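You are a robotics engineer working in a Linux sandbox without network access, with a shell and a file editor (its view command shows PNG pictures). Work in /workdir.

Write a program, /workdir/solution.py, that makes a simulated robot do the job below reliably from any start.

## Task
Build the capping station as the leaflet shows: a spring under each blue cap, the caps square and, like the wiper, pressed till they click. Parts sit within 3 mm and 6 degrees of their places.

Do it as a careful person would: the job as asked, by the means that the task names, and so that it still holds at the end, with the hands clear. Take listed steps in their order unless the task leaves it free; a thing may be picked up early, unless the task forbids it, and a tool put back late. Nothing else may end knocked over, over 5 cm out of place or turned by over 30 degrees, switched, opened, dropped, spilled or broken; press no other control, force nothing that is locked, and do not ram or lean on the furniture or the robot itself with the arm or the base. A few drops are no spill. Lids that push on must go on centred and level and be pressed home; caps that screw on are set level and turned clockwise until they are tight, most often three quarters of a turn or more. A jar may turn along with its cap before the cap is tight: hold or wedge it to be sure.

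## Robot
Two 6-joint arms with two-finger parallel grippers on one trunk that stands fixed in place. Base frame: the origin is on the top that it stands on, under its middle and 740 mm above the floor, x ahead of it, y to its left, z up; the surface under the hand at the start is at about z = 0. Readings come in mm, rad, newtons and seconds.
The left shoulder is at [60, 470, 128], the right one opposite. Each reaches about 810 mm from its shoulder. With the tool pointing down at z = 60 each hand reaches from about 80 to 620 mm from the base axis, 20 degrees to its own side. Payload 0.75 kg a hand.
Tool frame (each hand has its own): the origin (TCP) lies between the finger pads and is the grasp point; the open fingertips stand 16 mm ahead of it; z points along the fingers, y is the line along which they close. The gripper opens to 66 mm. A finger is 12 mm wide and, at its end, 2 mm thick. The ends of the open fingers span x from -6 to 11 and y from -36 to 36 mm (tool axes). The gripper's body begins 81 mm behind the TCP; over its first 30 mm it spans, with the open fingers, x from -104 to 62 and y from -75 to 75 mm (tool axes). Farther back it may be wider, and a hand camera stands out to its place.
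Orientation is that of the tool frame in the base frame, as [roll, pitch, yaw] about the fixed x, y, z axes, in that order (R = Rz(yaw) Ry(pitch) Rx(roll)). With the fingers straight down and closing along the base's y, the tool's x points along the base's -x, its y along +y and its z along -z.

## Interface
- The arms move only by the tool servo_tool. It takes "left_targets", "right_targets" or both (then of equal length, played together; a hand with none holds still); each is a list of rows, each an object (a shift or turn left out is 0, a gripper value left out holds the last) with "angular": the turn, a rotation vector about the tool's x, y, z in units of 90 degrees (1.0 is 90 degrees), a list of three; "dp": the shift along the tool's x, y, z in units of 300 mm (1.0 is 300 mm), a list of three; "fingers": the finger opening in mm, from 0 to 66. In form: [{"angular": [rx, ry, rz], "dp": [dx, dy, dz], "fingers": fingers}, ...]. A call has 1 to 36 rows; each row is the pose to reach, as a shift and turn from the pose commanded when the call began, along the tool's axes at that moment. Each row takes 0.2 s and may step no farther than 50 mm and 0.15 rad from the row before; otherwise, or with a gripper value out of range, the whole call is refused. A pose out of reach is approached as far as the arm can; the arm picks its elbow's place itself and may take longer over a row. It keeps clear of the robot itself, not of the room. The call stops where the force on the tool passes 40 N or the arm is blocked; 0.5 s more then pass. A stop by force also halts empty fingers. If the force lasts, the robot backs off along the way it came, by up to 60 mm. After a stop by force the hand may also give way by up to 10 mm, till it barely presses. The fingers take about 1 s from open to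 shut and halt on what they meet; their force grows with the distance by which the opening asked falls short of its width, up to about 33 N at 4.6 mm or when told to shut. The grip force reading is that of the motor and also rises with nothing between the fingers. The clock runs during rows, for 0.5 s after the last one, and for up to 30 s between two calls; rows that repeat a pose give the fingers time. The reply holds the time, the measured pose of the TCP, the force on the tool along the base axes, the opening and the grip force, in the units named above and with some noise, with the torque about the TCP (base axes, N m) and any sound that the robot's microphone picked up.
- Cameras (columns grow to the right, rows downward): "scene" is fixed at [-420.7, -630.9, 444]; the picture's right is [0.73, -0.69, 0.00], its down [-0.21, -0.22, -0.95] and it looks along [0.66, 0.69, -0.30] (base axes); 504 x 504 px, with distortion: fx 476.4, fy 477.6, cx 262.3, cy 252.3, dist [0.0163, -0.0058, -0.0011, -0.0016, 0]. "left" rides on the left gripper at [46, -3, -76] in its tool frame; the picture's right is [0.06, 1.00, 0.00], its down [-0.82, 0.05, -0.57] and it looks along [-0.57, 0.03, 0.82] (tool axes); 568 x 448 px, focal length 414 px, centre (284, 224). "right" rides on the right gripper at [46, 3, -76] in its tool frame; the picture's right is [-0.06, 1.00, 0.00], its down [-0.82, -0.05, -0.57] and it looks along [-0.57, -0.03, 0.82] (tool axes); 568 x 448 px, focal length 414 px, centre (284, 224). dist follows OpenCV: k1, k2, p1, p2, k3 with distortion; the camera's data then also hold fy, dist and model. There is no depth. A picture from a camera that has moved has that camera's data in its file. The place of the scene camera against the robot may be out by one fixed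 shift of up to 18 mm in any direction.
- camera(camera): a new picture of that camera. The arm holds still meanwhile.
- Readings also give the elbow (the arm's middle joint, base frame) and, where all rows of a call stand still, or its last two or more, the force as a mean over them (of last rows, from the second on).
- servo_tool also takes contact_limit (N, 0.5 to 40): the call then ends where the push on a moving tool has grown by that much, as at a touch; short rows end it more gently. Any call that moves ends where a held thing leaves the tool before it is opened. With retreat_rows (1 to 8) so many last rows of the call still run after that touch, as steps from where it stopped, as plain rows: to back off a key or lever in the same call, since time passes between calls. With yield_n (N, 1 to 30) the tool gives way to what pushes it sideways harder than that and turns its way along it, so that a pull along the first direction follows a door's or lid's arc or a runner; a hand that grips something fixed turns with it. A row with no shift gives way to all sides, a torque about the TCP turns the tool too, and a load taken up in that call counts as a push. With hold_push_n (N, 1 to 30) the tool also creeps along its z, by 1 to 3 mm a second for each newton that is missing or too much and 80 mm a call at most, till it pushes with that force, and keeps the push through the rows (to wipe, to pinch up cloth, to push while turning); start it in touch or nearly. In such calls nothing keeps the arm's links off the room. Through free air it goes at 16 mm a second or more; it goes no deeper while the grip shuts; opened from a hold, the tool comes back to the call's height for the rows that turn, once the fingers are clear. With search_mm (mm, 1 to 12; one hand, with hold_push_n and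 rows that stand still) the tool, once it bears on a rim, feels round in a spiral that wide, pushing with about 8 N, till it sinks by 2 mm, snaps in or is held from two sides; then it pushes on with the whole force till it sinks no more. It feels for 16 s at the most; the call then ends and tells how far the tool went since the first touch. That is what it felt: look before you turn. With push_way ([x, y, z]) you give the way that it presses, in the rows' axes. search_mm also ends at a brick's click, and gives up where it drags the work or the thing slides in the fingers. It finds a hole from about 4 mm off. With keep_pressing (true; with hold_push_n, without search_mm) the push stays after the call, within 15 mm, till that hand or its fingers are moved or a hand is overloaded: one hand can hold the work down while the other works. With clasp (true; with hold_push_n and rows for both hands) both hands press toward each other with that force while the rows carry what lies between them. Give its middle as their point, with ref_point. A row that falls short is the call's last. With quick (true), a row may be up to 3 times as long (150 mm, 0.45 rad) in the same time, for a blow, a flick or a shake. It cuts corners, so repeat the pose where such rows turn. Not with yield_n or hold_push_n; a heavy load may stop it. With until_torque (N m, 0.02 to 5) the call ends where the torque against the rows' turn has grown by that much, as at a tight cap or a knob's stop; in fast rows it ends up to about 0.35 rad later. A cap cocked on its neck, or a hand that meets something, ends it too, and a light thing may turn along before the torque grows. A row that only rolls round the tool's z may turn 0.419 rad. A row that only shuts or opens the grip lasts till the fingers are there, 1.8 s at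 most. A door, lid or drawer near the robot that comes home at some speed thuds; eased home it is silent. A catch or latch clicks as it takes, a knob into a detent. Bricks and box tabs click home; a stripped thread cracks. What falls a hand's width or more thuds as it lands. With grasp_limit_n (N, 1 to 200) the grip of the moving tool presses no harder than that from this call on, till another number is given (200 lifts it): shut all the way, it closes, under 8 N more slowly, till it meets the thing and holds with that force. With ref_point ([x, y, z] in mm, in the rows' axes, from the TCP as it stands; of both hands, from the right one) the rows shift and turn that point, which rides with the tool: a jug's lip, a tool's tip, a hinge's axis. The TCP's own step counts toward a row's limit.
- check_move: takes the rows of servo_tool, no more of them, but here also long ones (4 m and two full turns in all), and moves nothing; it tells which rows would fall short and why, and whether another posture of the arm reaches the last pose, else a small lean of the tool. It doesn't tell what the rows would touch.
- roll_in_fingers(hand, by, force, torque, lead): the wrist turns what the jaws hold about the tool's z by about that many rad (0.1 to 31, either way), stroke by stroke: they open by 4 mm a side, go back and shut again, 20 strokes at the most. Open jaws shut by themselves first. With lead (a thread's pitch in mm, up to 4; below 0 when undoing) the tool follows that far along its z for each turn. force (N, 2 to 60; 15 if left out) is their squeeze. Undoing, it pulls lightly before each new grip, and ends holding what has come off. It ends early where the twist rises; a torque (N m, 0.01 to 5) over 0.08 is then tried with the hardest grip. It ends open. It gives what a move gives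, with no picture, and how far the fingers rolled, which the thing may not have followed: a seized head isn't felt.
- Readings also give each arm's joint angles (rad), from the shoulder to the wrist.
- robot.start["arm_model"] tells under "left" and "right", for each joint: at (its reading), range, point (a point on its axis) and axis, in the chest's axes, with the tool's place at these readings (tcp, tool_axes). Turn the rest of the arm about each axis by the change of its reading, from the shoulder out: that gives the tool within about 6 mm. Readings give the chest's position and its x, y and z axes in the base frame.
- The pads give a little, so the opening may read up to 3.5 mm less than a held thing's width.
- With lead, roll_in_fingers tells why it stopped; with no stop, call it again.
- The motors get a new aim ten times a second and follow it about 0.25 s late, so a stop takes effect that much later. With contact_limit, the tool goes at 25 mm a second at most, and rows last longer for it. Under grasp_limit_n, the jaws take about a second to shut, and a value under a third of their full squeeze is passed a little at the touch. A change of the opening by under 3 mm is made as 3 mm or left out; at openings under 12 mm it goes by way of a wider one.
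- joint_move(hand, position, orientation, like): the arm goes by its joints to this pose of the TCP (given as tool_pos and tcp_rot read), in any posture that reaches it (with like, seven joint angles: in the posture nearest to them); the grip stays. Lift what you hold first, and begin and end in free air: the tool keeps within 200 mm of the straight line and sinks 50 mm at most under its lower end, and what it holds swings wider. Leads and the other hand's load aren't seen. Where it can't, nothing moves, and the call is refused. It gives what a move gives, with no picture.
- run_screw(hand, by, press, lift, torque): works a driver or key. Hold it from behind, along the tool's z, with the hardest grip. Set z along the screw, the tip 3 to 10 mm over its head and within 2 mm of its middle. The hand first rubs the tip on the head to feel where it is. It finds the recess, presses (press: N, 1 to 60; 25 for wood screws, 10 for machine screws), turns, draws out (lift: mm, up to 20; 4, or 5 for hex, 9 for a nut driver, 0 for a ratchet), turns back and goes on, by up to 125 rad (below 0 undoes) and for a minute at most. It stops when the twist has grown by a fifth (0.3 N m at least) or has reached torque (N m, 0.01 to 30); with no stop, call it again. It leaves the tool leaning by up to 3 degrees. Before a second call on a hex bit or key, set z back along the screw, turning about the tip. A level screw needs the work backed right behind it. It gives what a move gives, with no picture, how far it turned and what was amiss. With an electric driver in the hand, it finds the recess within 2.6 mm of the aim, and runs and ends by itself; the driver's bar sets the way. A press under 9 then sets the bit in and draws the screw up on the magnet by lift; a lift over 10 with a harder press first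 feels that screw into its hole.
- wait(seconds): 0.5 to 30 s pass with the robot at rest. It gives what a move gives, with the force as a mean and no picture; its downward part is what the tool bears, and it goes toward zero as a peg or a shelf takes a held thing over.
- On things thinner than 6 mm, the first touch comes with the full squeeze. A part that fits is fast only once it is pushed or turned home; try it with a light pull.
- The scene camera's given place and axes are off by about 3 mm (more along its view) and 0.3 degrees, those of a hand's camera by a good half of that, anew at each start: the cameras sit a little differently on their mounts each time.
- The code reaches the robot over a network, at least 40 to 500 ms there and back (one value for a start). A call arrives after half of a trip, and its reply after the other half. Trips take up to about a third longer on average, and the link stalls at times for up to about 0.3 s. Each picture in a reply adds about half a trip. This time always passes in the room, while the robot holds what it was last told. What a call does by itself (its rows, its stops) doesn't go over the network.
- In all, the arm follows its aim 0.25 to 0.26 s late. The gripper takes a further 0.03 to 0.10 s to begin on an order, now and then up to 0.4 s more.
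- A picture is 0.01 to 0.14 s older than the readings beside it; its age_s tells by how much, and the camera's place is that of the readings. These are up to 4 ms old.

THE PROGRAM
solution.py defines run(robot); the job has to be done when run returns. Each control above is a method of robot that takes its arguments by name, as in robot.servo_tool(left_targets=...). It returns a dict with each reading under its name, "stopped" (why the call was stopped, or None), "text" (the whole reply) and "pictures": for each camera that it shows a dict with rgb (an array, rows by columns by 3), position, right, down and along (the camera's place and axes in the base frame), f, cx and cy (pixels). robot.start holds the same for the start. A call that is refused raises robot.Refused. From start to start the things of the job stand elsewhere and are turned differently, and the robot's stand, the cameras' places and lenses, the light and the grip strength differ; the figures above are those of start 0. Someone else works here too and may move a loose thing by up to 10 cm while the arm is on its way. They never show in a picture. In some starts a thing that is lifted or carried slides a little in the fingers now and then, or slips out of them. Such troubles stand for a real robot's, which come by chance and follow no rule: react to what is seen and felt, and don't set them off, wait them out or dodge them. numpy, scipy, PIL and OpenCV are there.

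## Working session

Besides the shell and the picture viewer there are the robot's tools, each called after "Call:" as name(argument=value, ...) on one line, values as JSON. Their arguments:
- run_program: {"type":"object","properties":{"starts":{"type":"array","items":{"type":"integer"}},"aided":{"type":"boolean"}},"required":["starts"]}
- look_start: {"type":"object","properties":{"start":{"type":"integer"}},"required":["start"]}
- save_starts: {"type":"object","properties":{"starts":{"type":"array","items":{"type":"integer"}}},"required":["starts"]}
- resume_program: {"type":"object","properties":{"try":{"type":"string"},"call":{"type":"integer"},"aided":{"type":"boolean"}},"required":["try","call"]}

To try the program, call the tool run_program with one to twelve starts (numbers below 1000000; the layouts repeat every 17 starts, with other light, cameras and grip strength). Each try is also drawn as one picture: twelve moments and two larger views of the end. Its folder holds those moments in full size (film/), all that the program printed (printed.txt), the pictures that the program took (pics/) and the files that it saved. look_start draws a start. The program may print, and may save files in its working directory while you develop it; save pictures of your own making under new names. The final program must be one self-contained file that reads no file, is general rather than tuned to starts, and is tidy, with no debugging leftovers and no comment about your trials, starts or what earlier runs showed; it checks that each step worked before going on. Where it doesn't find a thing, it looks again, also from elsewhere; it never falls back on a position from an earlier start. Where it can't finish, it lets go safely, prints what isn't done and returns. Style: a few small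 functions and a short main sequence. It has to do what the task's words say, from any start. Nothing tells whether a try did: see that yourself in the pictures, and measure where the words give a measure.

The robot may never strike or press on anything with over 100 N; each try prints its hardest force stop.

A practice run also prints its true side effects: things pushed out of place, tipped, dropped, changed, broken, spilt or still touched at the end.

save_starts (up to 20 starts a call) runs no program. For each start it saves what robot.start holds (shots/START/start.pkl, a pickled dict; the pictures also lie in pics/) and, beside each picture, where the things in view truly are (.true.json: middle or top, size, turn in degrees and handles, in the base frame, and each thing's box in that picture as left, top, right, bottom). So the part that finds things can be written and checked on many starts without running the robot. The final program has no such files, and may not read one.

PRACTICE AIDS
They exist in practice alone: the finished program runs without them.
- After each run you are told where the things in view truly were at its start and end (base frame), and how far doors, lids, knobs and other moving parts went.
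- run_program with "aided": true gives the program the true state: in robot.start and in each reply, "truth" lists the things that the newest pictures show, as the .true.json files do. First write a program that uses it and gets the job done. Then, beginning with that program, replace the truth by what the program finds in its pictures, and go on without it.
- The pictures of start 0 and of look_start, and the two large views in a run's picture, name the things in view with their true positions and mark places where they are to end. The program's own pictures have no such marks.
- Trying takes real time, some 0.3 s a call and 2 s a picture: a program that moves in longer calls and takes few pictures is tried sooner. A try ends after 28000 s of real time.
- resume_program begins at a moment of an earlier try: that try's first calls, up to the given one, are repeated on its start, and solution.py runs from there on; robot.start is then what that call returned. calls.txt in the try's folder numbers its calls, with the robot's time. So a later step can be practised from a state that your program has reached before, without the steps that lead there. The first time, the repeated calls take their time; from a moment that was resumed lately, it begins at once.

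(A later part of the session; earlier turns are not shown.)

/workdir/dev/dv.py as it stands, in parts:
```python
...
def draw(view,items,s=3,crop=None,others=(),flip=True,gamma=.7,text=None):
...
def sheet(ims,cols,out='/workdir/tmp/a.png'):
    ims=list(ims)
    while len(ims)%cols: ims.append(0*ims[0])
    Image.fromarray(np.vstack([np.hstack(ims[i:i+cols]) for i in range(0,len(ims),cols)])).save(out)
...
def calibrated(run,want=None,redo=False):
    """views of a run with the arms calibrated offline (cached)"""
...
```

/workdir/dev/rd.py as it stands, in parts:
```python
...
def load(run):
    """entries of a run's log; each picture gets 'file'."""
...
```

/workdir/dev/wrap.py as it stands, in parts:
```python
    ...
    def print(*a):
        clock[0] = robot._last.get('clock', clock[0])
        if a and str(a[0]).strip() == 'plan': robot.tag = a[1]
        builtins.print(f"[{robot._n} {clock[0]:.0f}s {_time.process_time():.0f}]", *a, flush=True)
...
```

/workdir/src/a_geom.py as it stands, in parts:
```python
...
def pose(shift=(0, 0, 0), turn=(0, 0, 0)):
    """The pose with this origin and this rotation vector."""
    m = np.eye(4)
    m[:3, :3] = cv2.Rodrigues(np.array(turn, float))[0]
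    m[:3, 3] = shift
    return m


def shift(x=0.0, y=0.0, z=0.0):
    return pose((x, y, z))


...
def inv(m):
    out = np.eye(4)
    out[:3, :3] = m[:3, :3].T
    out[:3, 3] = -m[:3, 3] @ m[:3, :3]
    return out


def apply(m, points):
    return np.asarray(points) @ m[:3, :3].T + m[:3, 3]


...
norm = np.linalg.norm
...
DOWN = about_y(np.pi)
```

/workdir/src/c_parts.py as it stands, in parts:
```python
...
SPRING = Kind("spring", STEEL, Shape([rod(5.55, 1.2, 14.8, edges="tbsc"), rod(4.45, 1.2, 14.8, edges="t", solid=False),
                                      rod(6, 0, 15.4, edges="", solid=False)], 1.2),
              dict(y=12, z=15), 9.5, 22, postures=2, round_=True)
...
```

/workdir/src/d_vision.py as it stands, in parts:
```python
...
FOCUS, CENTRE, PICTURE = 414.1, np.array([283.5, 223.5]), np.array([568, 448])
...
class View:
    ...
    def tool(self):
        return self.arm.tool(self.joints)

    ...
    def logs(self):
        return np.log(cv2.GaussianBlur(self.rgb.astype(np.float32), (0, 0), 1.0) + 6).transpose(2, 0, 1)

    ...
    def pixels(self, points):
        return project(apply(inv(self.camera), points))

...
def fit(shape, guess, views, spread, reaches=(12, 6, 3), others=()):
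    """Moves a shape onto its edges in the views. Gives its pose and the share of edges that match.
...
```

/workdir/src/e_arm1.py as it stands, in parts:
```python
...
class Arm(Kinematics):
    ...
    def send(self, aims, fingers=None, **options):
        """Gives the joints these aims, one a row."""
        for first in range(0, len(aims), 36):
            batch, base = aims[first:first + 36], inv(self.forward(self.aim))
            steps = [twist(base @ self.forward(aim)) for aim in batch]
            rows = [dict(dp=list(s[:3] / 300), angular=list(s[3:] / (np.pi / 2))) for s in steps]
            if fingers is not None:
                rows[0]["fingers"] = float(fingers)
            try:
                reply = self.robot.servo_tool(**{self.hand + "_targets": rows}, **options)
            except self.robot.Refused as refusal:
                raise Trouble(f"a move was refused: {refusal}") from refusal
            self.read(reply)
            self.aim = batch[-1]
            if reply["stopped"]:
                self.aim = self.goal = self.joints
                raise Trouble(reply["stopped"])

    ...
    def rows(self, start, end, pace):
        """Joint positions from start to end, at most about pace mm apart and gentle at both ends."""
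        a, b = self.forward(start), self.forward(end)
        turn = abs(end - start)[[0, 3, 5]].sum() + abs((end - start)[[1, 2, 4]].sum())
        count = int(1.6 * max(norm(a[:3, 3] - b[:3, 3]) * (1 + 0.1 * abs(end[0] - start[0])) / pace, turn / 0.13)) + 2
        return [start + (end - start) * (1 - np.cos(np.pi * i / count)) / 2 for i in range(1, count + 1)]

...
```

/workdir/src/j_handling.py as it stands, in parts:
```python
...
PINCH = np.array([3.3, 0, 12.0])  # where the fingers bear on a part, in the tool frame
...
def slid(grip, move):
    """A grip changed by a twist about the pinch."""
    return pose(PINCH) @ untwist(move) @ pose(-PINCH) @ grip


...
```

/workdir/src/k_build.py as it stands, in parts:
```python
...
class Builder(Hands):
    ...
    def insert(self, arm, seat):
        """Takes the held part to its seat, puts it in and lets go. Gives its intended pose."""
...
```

```bash
cd /workdir && export OMP_NUM_THREADS=1 OPENBLAS_NUM_THREADS=1 && cat > tmp/t44.py <<'EOF'
import sys; sys.path.insert(0,'/workdir/dev')
from dv import *
import dv
for run in ('016_start0','016_start3','016_start7','016_start2'):
  arms,V,K=dv.calibrated(run)
  G=K['plate']@inv(shift(*(np.round(K['plate'][:2,3]/25)*25+(2.3,.3)))); prev=None
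  for v in V:
    if v.tag in('survey','plate') or not v.truth: continue
    t=min(v.truth,key=lambda t:norm(np.array(t['centre'])-v.tool[:3,3])); c=apply(inv(v.tool)@G,t['centre'])
    if norm(c)<26 and v.opening<50: print(run,v.n,round(v.opening,1),t['name'],c.round(1),'tilt',t['tilt'],'tool tilt',round(np.degrees(np.arccos(-v.tool[2,2]))))
EOF
python tmp/t44.py; python - <<'EOF'
import sys; sys.path.insert(0,'/workdir/dev')
from dv import *
for e in rd.load('020_start0'):
    if 158<=e['n']<=166 and 'clock' in e['rep']:
        r=e['rep']; print(e['n'],e['name'],r['clock'],r['left_tool_pos'],r['left_opening'],r['left_finger_force'],r['left_wrist_force'],r.get('heard'),r['stopped'])
EOF
```

```text
016_start0 77 13.1 lift gear [ 4.8 -0.2 16.8] tilt 0 tool tilt 1
016_start0 83 13.1 lift gear [ 5.  -0.6 16.5] tilt 0 tool tilt 1
016_start0 86 13.1 lift gear [ 5.2  0.4 16.8] tilt 0 tool tilt 1
016_start0 97 13.1 lift gear [ 4.2 -0.2 16.8] tilt 0 tool tilt 1
016_start0 125 34.6 waste ink pad [ 4.7 -0.4 19.9] tilt 1 tool tilt 1
016_start0 139 34.6 waste ink pad [ 4.5 -0.5 20.7] tilt 0 tool tilt 1
016_start0 154 46.4 spittoon funnel [ 4.8 -1.   7.4] tilt 1 tool tilt 16
016_start0 167 46.4 spittoon funnel [ 5.  -0.5  7.8] tilt 1 tool tilt 15
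016_start0 198 38.7 nozzle wiper [ 4.2 -1.  13.6] tilt 0 tool tilt 0
016_start0 206 38.7 nozzle wiper [ 3.8 -0.2 14.2] tilt 0 tool tilt 1
016_start0 237 39.0 cap sled [4.  0.3 5.5] tilt 0 tool tilt 0
016_start0 244 39.0 cap sled [ 3.7 -0.3  5. ] tilt 0 tool tilt 1
016_start0 247 39.0 cap sled [ 4.1 -0.   5.4] tilt 0 tool tilt 0
016_start0 259 39.0 cap sled [3.8 0.7 5. ] tilt 0 tool tilt 0
016_start0 274 10.6 cap spring [ 2.3 -0.4 12.5] tilt 0 tool tilt 0
016_start0 288 10.6 cap spring [ 3.1 -0.7 11.9] tilt 0 tool tilt 1
016_start0 303 10.6 cap spring [ 3.2 -0.4 13.6] tilt 0 tool tilt 0
016_start0 314 10.6 cap spring [ 4.1  0.5 13.5] tilt 1 tool tilt 1
016_start0 317 10.6 cap spring [ 3.9  0.3 13.7] tilt 0 tool tilt 0
016_start0 331 10.6 cap spring [ 4.   0.1 13.5] tilt 1 tool tilt 1
016_start0 334 10.6 cap spring [ 4.1  0.2 13. ] tilt 1 tool tilt 0
016_start0 349 10.6 cap spring [ 4.6  0.  12.7] tilt 1 tool tilt 1
016_start0 365 10.2 cap spring [ 5.1  0.3 14.2] tilt 1 tool tilt 0
016_start0 374 10.2 cap spring [ 6.  -0.6 14.1] tilt 1 tool tilt 0
016_start0 377 10.2 cap spring [ 5.6 -0.1 13.9] tilt 1 tool tilt 1
016_start0 392 10.2 cap spring [ 5.9 -0.1 13.6] tilt 1 tool tilt 1
016_start0 408 10.2 cap spring [ 3.6 -0.2 13.7] tilt 0 tool tilt 1
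016_start0 423 10.2 cap spring [ 4.3 -0.2 12.8] tilt 0 tool tilt 1
016_start0 439 27.5 nozzle cap [ 4.2  0.6 11.1] tilt 0 tool tilt 0
016_start0 450 27.5 nozzle cap [ 4.5  0.6 10.3] tilt 1 tool tilt 1
016_start0 472 27.5 nozzle cap [ 3.4 -0.6  9.4] tilt 0 tool tilt 0
016_start0 481 27.5 nozzle cap [ 2.9 -0.6  9.7] tilt 1 tool tilt 1
016_start0 504 27.5 nozzle cap [ 3.9 -0.1  9.8] tilt 0 tool tilt 1
016_start0 513 27.5 nozzle cap [3.8 0.5 9.8] tilt 0 tool tilt 0
016_start0 537 27.5 nozzle cap [ 3.7 -0.4 11.3] tilt 0 tool tilt 0
016_start0 547 27.5 nozzle cap [ 4.3  0.6 10.8] tilt 0 tool tilt 0
016_start3 79 13.5 lift gear [ 2.7 -0.2 17.7] tilt 0 tool tilt 0
016_start3 93 13.5 lift gear [ 3.2 -0.6 17.3] tilt 0 tool tilt 0
016_start3 108 34.8 waste ink pad [ 3.7 -0.5 20. ] tilt 1 tool tilt 1
016_start3 122 35.1 waste ink pad [ 3.9 -0.1 21. ] tilt 1 tool tilt 2
016_start3 136 46.5 spittoon funnel [ 2.9 -0.7  6.1] tilt 0 tool tilt 0
016_start3 147 46.5 spittoon funnel [ 2.8 -0.8  6.6] tilt 0 tool tilt 0
016_start3 176 38.7 nozzle wiper [ 2.9 -0.9 14. ] tilt 0 tool tilt 0
016_start3 188 38.7 nozzle wiper [ 3.7 -0.7 13.8] tilt 0 tool tilt 0
016_start3 210 39.0 cap sled [ 3.8 -0.2  3.9] tilt 0 tool tilt 0
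016_start3 222 39.0 cap sled [ 4.3 -0.1  4. ] tilt 0 tool tilt 1
016_start3 241 10.2 cap spring [ 2.4 -0.4 13.3] tilt 0 tool tilt 0
016_start3 250 10.2 cap spring [ 3.  -0.4 12.9] tilt 1 tool tilt 1
016_start3 253 10.2 cap spring [ 3.4  0.1 12.8] tilt 1 tool tilt 1
016_start3 265 10.2 cap spring [ 2.8 -0.1 12.6] tilt 2 tool tilt 1
016_start3 282 10.8 cap spring [ 4.1  0.2 13.8] tilt 1 tool tilt 1
016_start3 288 10.8 cap spring [ 4.2  0.7 13.9] tilt 1 tool tilt 2
016_start3 291 10.8 cap spring [ 4.3  1.  14.3] tilt 1 tool tilt 1
016_start3 299 10.8 cap spring [ 4.2  1.  14. ] tilt 2 tool tilt 2
016_start3 302 10.8 cap spring [ 4.2  0.6 14.7] tilt 1 tool tilt 2
016_start3 312 10.8 cap spring [ 4.1  1.2 14.5] tilt 2 tool tilt 2
016_start3 330 10.5 cap spring [ 5.1  0.1 12. ] tilt 0 tool tilt 0
016_start3 341 10.2 cap spring [ 4.9  0.8 12. ] tilt 1 tool tilt 1
016_start3 357 10.8 cap spring [3.8 0.1 9.4] tilt 0 tool tilt 0
016_start3 370 10.8 cap spring [ 4.3  0.1 10.1] tilt 0 tool tilt 0
016_start3 373 10.8 cap spring [4.2 0.8 9.6] tilt 0 tool tilt 0
016_start3 388 10.8 cap spring [ 4.2  0.9 10.2] tilt 0 tool tilt 1
016_start3 403 10.8 cap spring [ 4.9  0.4 11. ] tilt 1 tool tilt 0
016_start3 413 10.8 cap spring [ 4.7  0.7 11.2] tilt 0 tool tilt 0
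016_start3 416 10.8 cap spring [ 4.9  0.7 10.9] tilt 0 tool tilt 0
016_start3 430 10.8 cap spring [ 5.2  0.3 10.9] tilt 0 tool tilt 0
016_start3 445 27.3 nozzle cap [ 4.1  0.3 12.6] tilt 1 tool tilt 0
016_start3 456 27.3 nozzle cap [ 4.8  0.2 12.4] tilt 0 tool tilt 0
016_start3 486 27.3 nozzle cap [ 4.8 -0.1 12.2] tilt 1 tool tilt 0
016_start3 497 27.3 nozzle cap [ 4.2  0.2 12.4] tilt 0 tool tilt 0
016_start3 518 27.3 nozzle cap [3.6 0.3 9.7] tilt 0 tool tilt 0
016_start3 527 27.3 nozzle cap [3.4 0.4 9.9] tilt 2 tool tilt 2
016_start3 549 27.3 nozzle cap [ 2.5 -0.6  9.5] tilt 1 tool tilt 1
016_start3 560 27.3 nozzle cap [ 2.7 -1.1  9.8] tilt 1 tool tilt 1
016_start7 112 13.3 lift gear [ 3.3  0.  14.6] tilt 0 tool tilt 1
016_start7 124 13.1 lift gear [ 4.  -0.1 14.9] tilt 0 tool tilt 1
016_start7 141 34.8 waste ink pad [ 0.7 -0.5 19.7] tilt 1 tool tilt 16
016_start7 153 34.8 waste ink pad [ 1.  -0.3 20. ] tilt 0 tool tilt 14
016_start7 169 46.5 spittoon funnel [ 2.9 -0.   6.6] tilt 1 tool tilt 1
016_start7 178 46.5 spittoon funnel [ 3.3 -0.2  6.9] tilt 1 tool tilt 1
016_start7 181 46.4 spittoon funnel [ 3.  -0.3  7.1] tilt 1 tool tilt 1
016_start7 194 46.3 spittoon funnel [2.7 0.2 6.8] tilt 0 tool tilt 1
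016_start7 224 38.9 nozzle wiper [ 4.4 -0.4 12.8] tilt 0 tool tilt 1
016_start7 232 38.9 nozzle wiper [ 3.8 -0.6 12.3] tilt 1 tool tilt 0
016_start7 256 39.0 cap sled [ 1.9 -0.6  2.6] tilt 0 tool tilt 1
016_start7 266 39.0 cap sled [2.5 0.2 2.5] tilt 0 tool tilt 0
016_start7 269 39.0 cap sled [2.6 0.5 1.9] tilt 0 tool tilt 0
016_start7 283 39.0 cap sled [ 2.6 -0.3  1.9] tilt 0 tool tilt 0
016_start7 298 10.3 cap spring [ 4.2 -0.7 14.5] tilt 0 tool tilt 0
016_start7 308 10.3 cap spring [ 4.1 -0.4 13.5] tilt 1 tool tilt 1
016_start7 324 10.3 cap spring [ 5.8  0.2 13.8] tilt 1 tool tilt 0
016_start7 339 10.3 cap spring [ 5.4  0.6 13.5] tilt 1 tool tilt 0
016_start7 356 10.9 cap spring [ 3.7  0.3 13.2] tilt 1 tool tilt 0
016_start7 366 10.9 cap spring [ 4.4  0.7 13.3] tilt 1 tool tilt 1
016_start7 369 10.3 cap spring [ 5.1  0.1 12.7] tilt 1 tool tilt 1
016_start7 377 10.3 cap spring [ 4.5  0.  13.3] tilt 1 tool tilt 1
016_start7 380 10.3 cap spring [ 4.7 -0.4 12.5] tilt 1 tool tilt 1
016_start7 392 10.3 cap sled [-6.7  3.4 15.5] tilt 0 tool tilt 1
016_start7 419 10.7 cap spring [ 2.7  0.7 13.1] tilt 0 tool tilt 0
016_start7 433 10.7 cap spring [ 3.   0.1 12.7] tilt 0 tool tilt 0
016_start7 449 27.6 nozzle cap [ 2.6 -0.2  9.7] tilt 0 tool tilt 0
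016_start7 458 27.6 nozzle cap [ 2.1 -0.9 10.1] tilt 1 tool tilt 1
016_start7 487 27.6 nozzle cap [ 4.1  1.  11.7] tilt 1 tool tilt 1
016_start7 496 27.6 nozzle cap [ 3.6  0.5 11.1] tilt 0 tool tilt 1
016_start7 500 27.6 nozzle cap [ 2.6  0.2 12.9] tilt 1 tool tilt 1
016_start7 508 27.6 nozzle cap [ 3.3  0.1 13.6] tilt 1 tool tilt 0
016_start7 512 27.6 nozzle cap [ 3.8  0.  13.4] tilt 0 tool tilt 0
016_start7 520 27.6 nozzle cap [ 3.2  0.2 13.3] tilt 1 tool tilt 1
016_start7 545 27.6 nozzle cap [ 1.9  0.6 11. ] tilt 0 tool tilt 1
016_start7 555 27.6 nozzle cap [ 1.7  0.5 11.4] tilt 1 tool tilt 1
016_start7 558 27.6 nozzle cap [ 2.   0.5 11.3] tilt 1 tool tilt 2
016_start7 567 27.6 nozzle cap [ 2.1 -0.  11.3] tilt 2 tool tilt 3
016_start7 571 27.6 nozzle cap [ 1.4 -0.1 10.8] tilt 2 tool tilt 3
016_start7 577 27.6 nozzle cap [ 1.2  0.1 11.4] tilt 5 tool tilt 6
016_start7 601 27.6 nozzle cap [ 3.6  0.2 12. ] tilt 1 tool tilt 1
016_start7 611 27.6 nozzle cap [ 4.2 -0.4 12. ] tilt 1 tool tilt 1
159 servo_tool 457.0 [435.7, 37.9, 41.6] 57.9 0.1 [1.2, -1.3, 2.0] None None
160 servo_tool 459.5 [433.5, 39.8, 35.7] 35.8 3.7 [-5.2, 6.7, -0.5] None None
161 servo_tool 463.5 [434.5, 38.3, 85.0] 34.2 6.1 [-0.2, 1.4, -2.3] None None
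162 servo_tool 467.9 [284.4, 102.3, 89.5] 34.2 6.1 [2.9, -4.0, -1.7] None None
164 servo_tool 470.6 [286.2, 103.1, 96.4] 34.2 6.1 [1.0, -1.0, 2.4] None None
166 servo_tool 473.1 [286.7, 101.9, 80.7] 34.2 6.3 [-0.2, -0.1, 1.0] None None
```

```bash
cd /workdir && export OMP_NUM_THREADS=1 OPENBLAS_NUM_THREADS=1 && cat > tmp/t45.py <<'EOF'
import sys; sys.path.insert(0,'/workdir/dev')
from dv import *
for run in sys.argv[1:]:
    last=None; out=[]
    for e in rd.load(run):
        r=e['rep']
        if 'clock' not in r: continue
        if e['name']=='servo_tool':
            h='left' if 'left_targets' in e['kw'] else 'right'; rows=e['kw'][h+'_targets']
            if len(rows)==1 and rows[0].get('fingers')==0:
                d=np.subtract(r[h+'_tool_pos'],last[h+'_tool_pos']); out.append(f"{e['n']} o{r[h+'_opening']:.0f} {d.round(1)} F{np.round(r[h+'_wrist_force']).astype(int)} {r['clock']-last['clock']:.1f}s")
        last=r
    print(run); print('\n'.join('   '+' | '.join(out[i:i+3]) for i in range(0,len(out),3)))
EOF
python tmp/t45.py 020_start0 020_start14 016_start0 016_start3 016_start7
```

```text
020_start0
   138 o13 [ 0.   0.1 -0.2] F[ 1 -1  5] 1.3s | 160 o36 [-2.2  1.9 -5.9] F[-5  7  0] 2.5s
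020_start14
   142 o10 [-0.4 -0.5 -2.2] F[0 2 8] 1.5s | 166 o13 [ 0.   0.2 -0.5] F[0 0 5] 1.5s | 205 o36 [-0.4 -0.4 -1. ] F[1 0 3] 2.3s
   227 o46 [-0.3  0.4 -0.5] F[0 1 4] 2.0s | 249 o39 [ 0.   0.8 -1.9] F[ 1 -2  4] 1.5s | 271 o39 [-0.1  0.2 -0.1] F[-1  0  3] 1.5s
   311 o10 [ 0.3 -1.5 -0.6] F[ 0 -2  4] 1.6s | 337 o10 [-0.2 -0.5 -0.6] F[0 0 3] 1.5s | 362 o11 [-0.9 -0.3 -1.2] F[0 2 6] 1.6s
   387 o10 [0.6 0.1 0. ] F[-2 -1  2] 1.5s | 411 o11 [ 0.1 -0.6 -0.8] F[ 0 -1  3] 1.5s | 438 o28 [-0.3 -0.2 -0.6] F[0 0 6] 1.5s
   456 o28 [-0.4 -1.2 -1.5] F[-1 -1  3] 1.5s | 481 o28 [-0.4 -0.3 -0.8] F[-1 -1  5] 1.5s | 499 o28 [ 0.6 -0.5 -0.3] F[0 0 4] 1.6s
016_start0
   74 o13 [-0.8 -0.4 -1.9] F[-1 -1  3] 1.3s | 111 o35 [-0.6  1.1 -2. ] F[ 2 -1  8] 2.7s | 122 o36 [-0.1  0.1 -0.4] F[ 2 -1  4] 2.1s
   151 o46 [-0.7  0.2 -0.7] F[ 2 -1  8] 1.8s | 180 o39 [-0.8  0.5 -1.3] F[-2  0  2] 1.2s | 195 o39 [ 0.   0.5 -0.5] F[ 0 -1  6] 1.7s
   234 o39 [ 0.1  0.3 -0.7] F[1 2 8] 1.8s | 271 o11 [-1.   1.3 -0.5] F[-1  0  2] 1.2s | 300 o11 [ 0.  -0.2 -1.7] F[1 2 4] 1.2s
   362 o10 [ 0.  -0.1 -0.4] F[1 0 5] 1.2s | 405 o10 [ 0.1 -0.4 -1.8] F[1 1 5] 1.2s | 435 o28 [ 0.   0.  -0.5] F[ 1 -1  6] 1.3s
   468 o28 [-0.7 -0.6 -1.4] F[-1  0  1] 1.3s | 501 o28 [-0.1 -0.1 -0.4] F[ 0 -1  4] 1.2s | 534 o28 [-0.6 -0.3 -0.7] F[-1 -1  2] 1.2s
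016_start3
   76 o14 [-0.1  0.4 -0.7] F[ 0 -1  6] 1.3s | 105 o35 [-0.2  0.7 -1.6] F[1 1 4] 2.9s | 133 o46 [ 0.   0.5 -1. ] F[-1  0  6] 1.8s
   159 o39 [-0.3  0.6 -1.5] F[1 0 3] 1.3s | 173 o39 [ 0.   0.4 -0.8] F[ 0 -2  7] 1.4s | 206 o39 [-0.2 -0.1 -0.2] F[ 2 -1  5] 1.9s
   238 o10 [-1.  -0.1 -0.5] F[ 0 -1  3] 1.3s | 279 o11 [-0.1 -0.2 -0.2] F[1 0 5] 1.3s | 327 o10 [-1.3  0.  -1.4] F[-1 -1  2] 1.4s
   354 o11 [ 0.4  0.1 -2.6] F[2 4 3] 1.3s | 400 o11 [-0.2 -0.3 -0.8] F[0 0 4] 1.3s | 442 o27 [ 0.   0.1 -0.5] F[ 0 -1  4] 1.4s
   483 o27 [ 0.1 -0.4 -0.8] F[0 1 6] 1.3s | 515 o27 [-0.4 -0.5 -2.4] F[3 2 5] 1.4s | 546 o27 [-0.5 -1.5 -1.3] F[-1 -2  3] 1.3s
016_start7
   109 o13 [ 0.6  0.4 -0.5] F[1 1 4] 1.3s | 138 o36 [ 0.   1.6 -0.9] F[ 1 -3  1] 2.4s | 166 o46 [-0.1 -0.4 -0.2] F[ 1 -1  7] 1.6s
   206 o39 [-0.4  0.6 -0.6] F[2 1 6] 1.8s | 221 o39 [ 1.1  0.4 -0.6] F[ 1 -2  8] 1.3s | 252 o39 [-0.3  0.6 -0.1] F[ 3 -1  8] 1.8s
   295 o11 [1.  2.4 0.2] F[0 0 6] 1.3s | 321 o10 [-0.3 -0.4 -0.5] F[0 1 3] 1.2s | 353 o11 [-0.4  0.2 -0.2] F[0 0 4] 1.3s
   403 o11 [ 0.1 -0.8 -0.6] F[-2 -3  1] 1.3s | 416 o11 [-0.1 -1.   0. ] F[ 0 -2  3] 1.3s | 446 o28 [-0.3 -0.1 -1.1] F[-2  2  3] 1.5s
   484 o28 [-0.5 -0.5 -0.8] F[1 0 3] 1.3s | 542 o28 [ 0.3 -1.  -0.4] F[1 1 6] 1.3s | 597 o28 [-0.4 -0.9 -0.6] F[0 2 4] 1.1s
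```

```bash
cd /workdir && export OMP_NUM_THREADS=1 OPENBLAS_NUM_THREADS=1 && cat > tmp/t46.py <<'EOF'
import sys; sys.path.insert(0,'/workdir/dev')
from dv import *
ims=[]
for run,ns in (('020_start14',(145,314,340,365,414)),('016_start0',(274,303,365)),('016_start3',(241,282)),('016_start7',(298,356))):
    arms,V,K=calibrated(run)
    for v in V:
        if v.n in ns:
            grip=pose(PINCH)@DOWN@shift(z=-9)
            R=[fit(SPRING.shape,v.tool@slid(grip,(dx,0,0,0,0,0)),[v],(1.5,.8,.3,.01,.01,.02),(6,3)) for dx in (-1,0,1)]
            f,m=max(R,key=lambda r:r[1]); ims.append(draw(v,[(SPRING.shape,f)],4,400,text=f'{run} {v.n} {m:.2f}'))
sheet(ims,4)
EOF
python tmp/t46.py && echo ok
```

```text
ok
```

View /workdir/tmp/a.png

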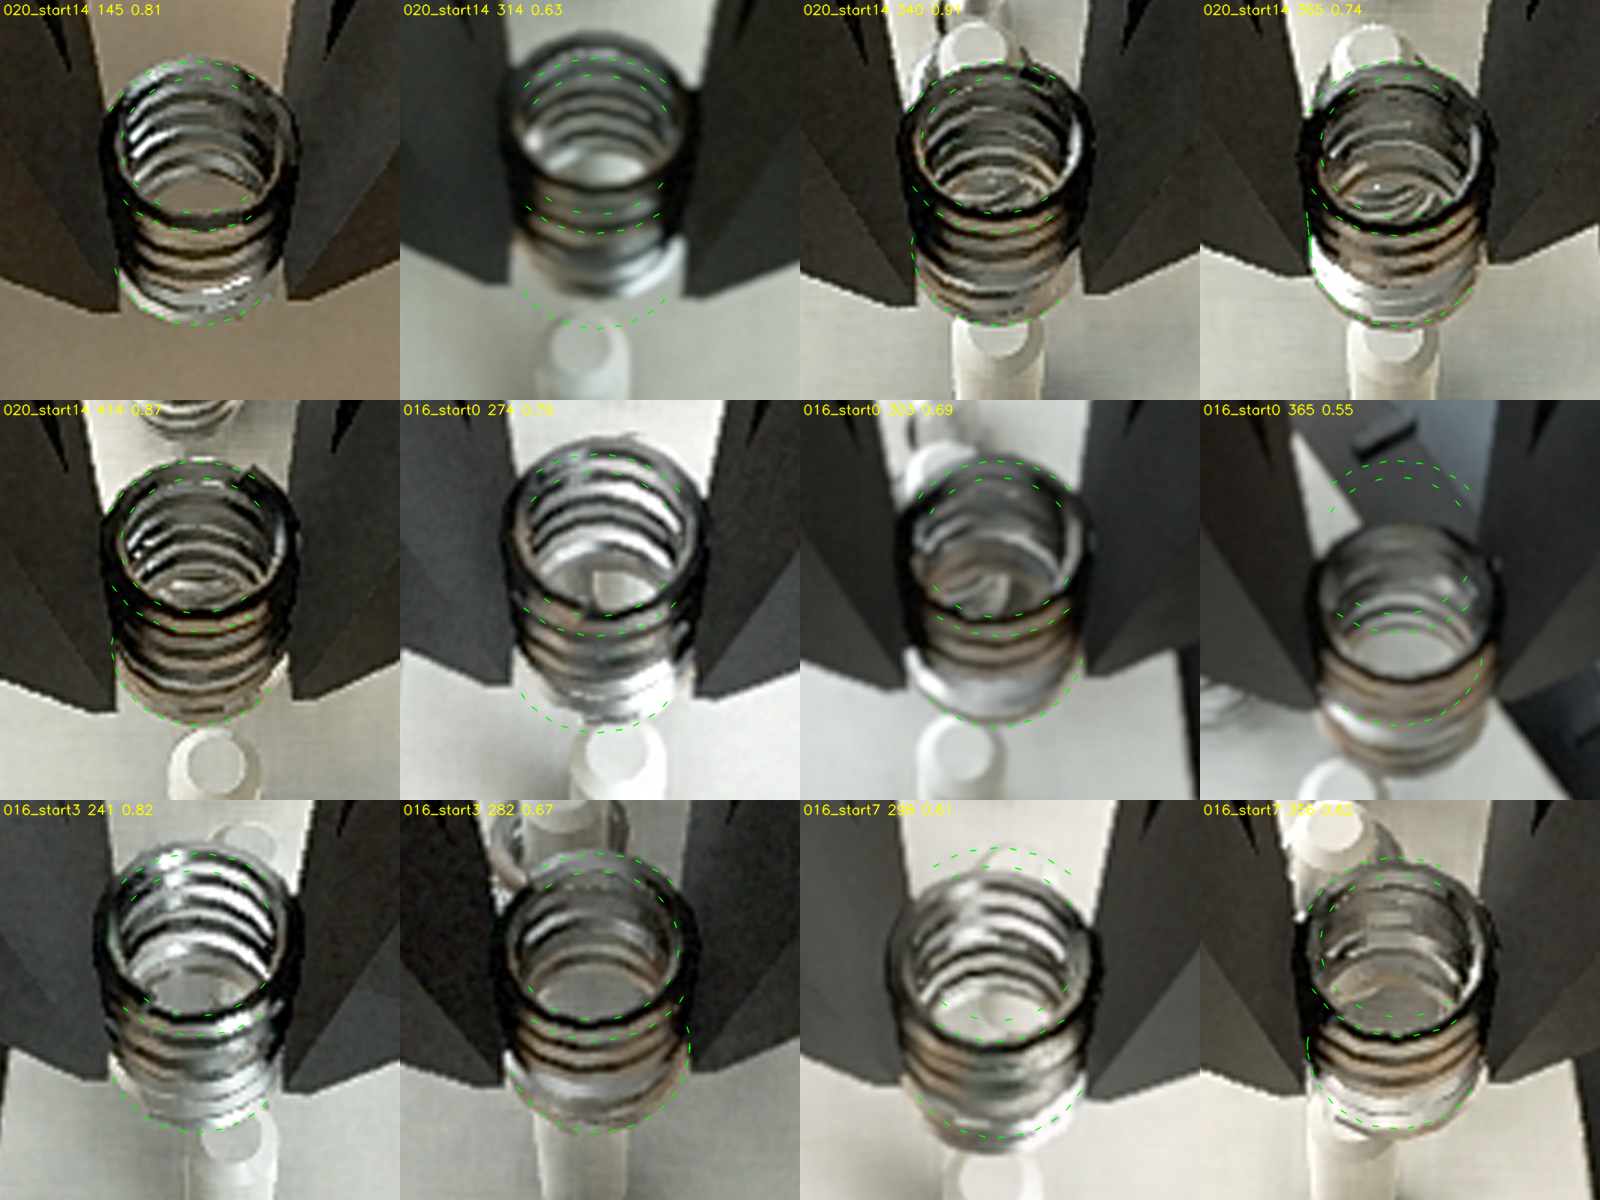

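```bash
cd /workdir && export OMP_NUM_THREADS=1 OPENBLAS_NUM_THREADS=1 && cat > tmp/t46.py <<'EOF'
import sys; sys.path.insert(0,'/workdir/dev')
from dv import *
ims=[]
ang=np.arange(48)*np.pi/24; ring=np.c_[5.1*np.cos(ang),5.1*np.sin(ang),np.full(48,14.8)]
def shade(v,place):
    px=v.pixels(apply(place,ring)); c,r=px.round().astype(int).clip(0,PICTURE-1).T
    return v.logs[1][r,c].mean()
for run in ('020_start14','016_start0','016_start3','016_start7'):
    arms,V,K=calibrated(run); G=K['plate']@inv(shift(*(np.round(K['plate'][:2,3]/25)*25+(2.3,.3)))); seen=set()
    for v in V:
        if 9<v.opening<11.5 and v.tool[2,3]>60 and v.tool[2,2]<-.99 and v.truth:
            t=min(v.truth,key=lambda t:norm(np.array(t['centre'])-v.tool[:3,3])); c=apply(inv(v.tool)@G,t['centre'])
            if 'spring' not in t['name']: continue
            grip=shift(3.3,0,round(c[2]))@DOWN@pose(-SPRING.shape.middle); X=np.arange(-7,7,.2)
            s=np.array([shade(v,v.tool@shift(dx)@grip) for dx in X]); k=s.argmin(); second=s[abs(X-X[k])>.9].min()
            print(run,v.n,round(X[k]+3.3,1),'truth',c.round(1),'err',round(X[k]+3.3-c[0],1),'margin',round(second-s[k],2))
            ims.append(draw(v,[(SPRING.shape,v.tool@shift(X[k])@grip)],3,260,text=f'{run} {v.n} {second-s[k]:.2f}'))
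sheet(ims[:30],6)
EOF
python tmp/t46.py
```

```text
020_start14 145 4.9 truth [ 2.5  0.7 12.4] err 2.4 margin 0.16
020_start14 314 4.3 truth [ 1.8 -0.3 12.4] err 2.5 margin 0.04
020_start14 340 4.5 truth [ 2.5  0.8 13.7] err 2.0 margin 0.02
020_start14 365 4.1 truth [ 4.6  0.1 15. ] err -0.5 margin 0.04
020_start14 414 3.5 truth [ 3.2  0.2 12.2] err 0.3 margin 0.09
016_start0 274 3.9 truth [ 2.3 -0.4 12.5] err 1.6 margin 0.05
016_start0 303 4.3 truth [ 3.2 -0.4 13.6] err 1.1 margin 0.1
016_start0 314 4.7 truth [ 4.1  0.5 13.5] err 0.6 margin 0.16
016_start0 317 4.5 truth [ 3.9  0.3 13.7] err 0.6 margin 0.04
016_start0 334 5.1 truth [ 4.1  0.2 13. ] err 1.0 margin 0.01
016_start0 365 5.5 truth [ 5.1  0.3 14.2] err 0.4 margin 0.31
016_start0 374 5.7 truth [ 6.  -0.6 14.1] err -0.3 margin 0.18
016_start0 377 5.5 truth [ 5.6 -0.1 13.9] err -0.1 margin 0.27
016_start0 408 3.7 truth [ 3.6 -0.2 13.7] err 0.1 margin 0.03
016_start3 241 3.7 truth [ 2.4 -0.4 13.3] err 1.3 margin 0.18
016_start3 250 3.7 truth [ 3.  -0.4 12.9] err 0.7 margin 0.11
016_start3 253 3.7 truth [ 3.4  0.1 12.8] err 0.3 margin 0.12
016_start3 282 3.9 truth [ 4.1  0.2 13.8] err -0.2 margin 0.0
016_start3 288 3.9 truth [ 4.2  0.7 13.9] err -0.3 margin 0.02
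016_start3 291 6.3 truth [ 4.3  1.  14.3] err 2.0 margin 0.02
016_start3 299 3.9 truth [ 4.2  1.  14. ] err -0.3 margin 0.01
016_start3 302 3.5 truth [ 4.2  0.6 14.7] err -0.7 margin 0.02
016_start3 330 4.7 truth [ 5.1  0.1 12. ] err -0.4 margin 0.26
016_start3 357 6.5 truth [3.8 0.1 9.4] err 2.7 margin 0.01
016_start3 373 6.1 truth [4.2 0.8 9.6] err 1.9 margin 0.05
016_start3 403 5.9 truth [ 4.9  0.4 11. ] err 1.0 margin 0.02
016_start3 413 6.9 truth [ 4.7  0.7 11.2] err 2.2 margin 0.03
016_start3 416 4.5 truth [ 4.9  0.7 10.9] err -0.4 margin 0.07
016_start7 298 4.5 truth [ 4.2 -0.7 14.5] err 0.3 margin 0.05
016_start7 324 4.9 truth [ 5.8  0.2 13.8] err -0.9 margin 0.22
016_start7 356 4.5 truth [ 3.7  0.3 13.2] err 0.8 margin 0.1
016_start7 366 4.3 truth [ 4.4  0.7 13.3] err -0.1 margin 0.12
016_start7 369 4.3 truth [ 5.1  0.1 12.7] err -0.8 margin 0.29
016_start7 377 4.3 truth [ 4.5  0.  13.3] err -0.2 margin 0.28
016_start7 380 4.7 truth [ 4.7 -0.4 12.5] err -0.0 margin 0.28
016_start7 419 4.3 truth [ 2.7  0.7 13.1] err 1.6 margin 0.05
```

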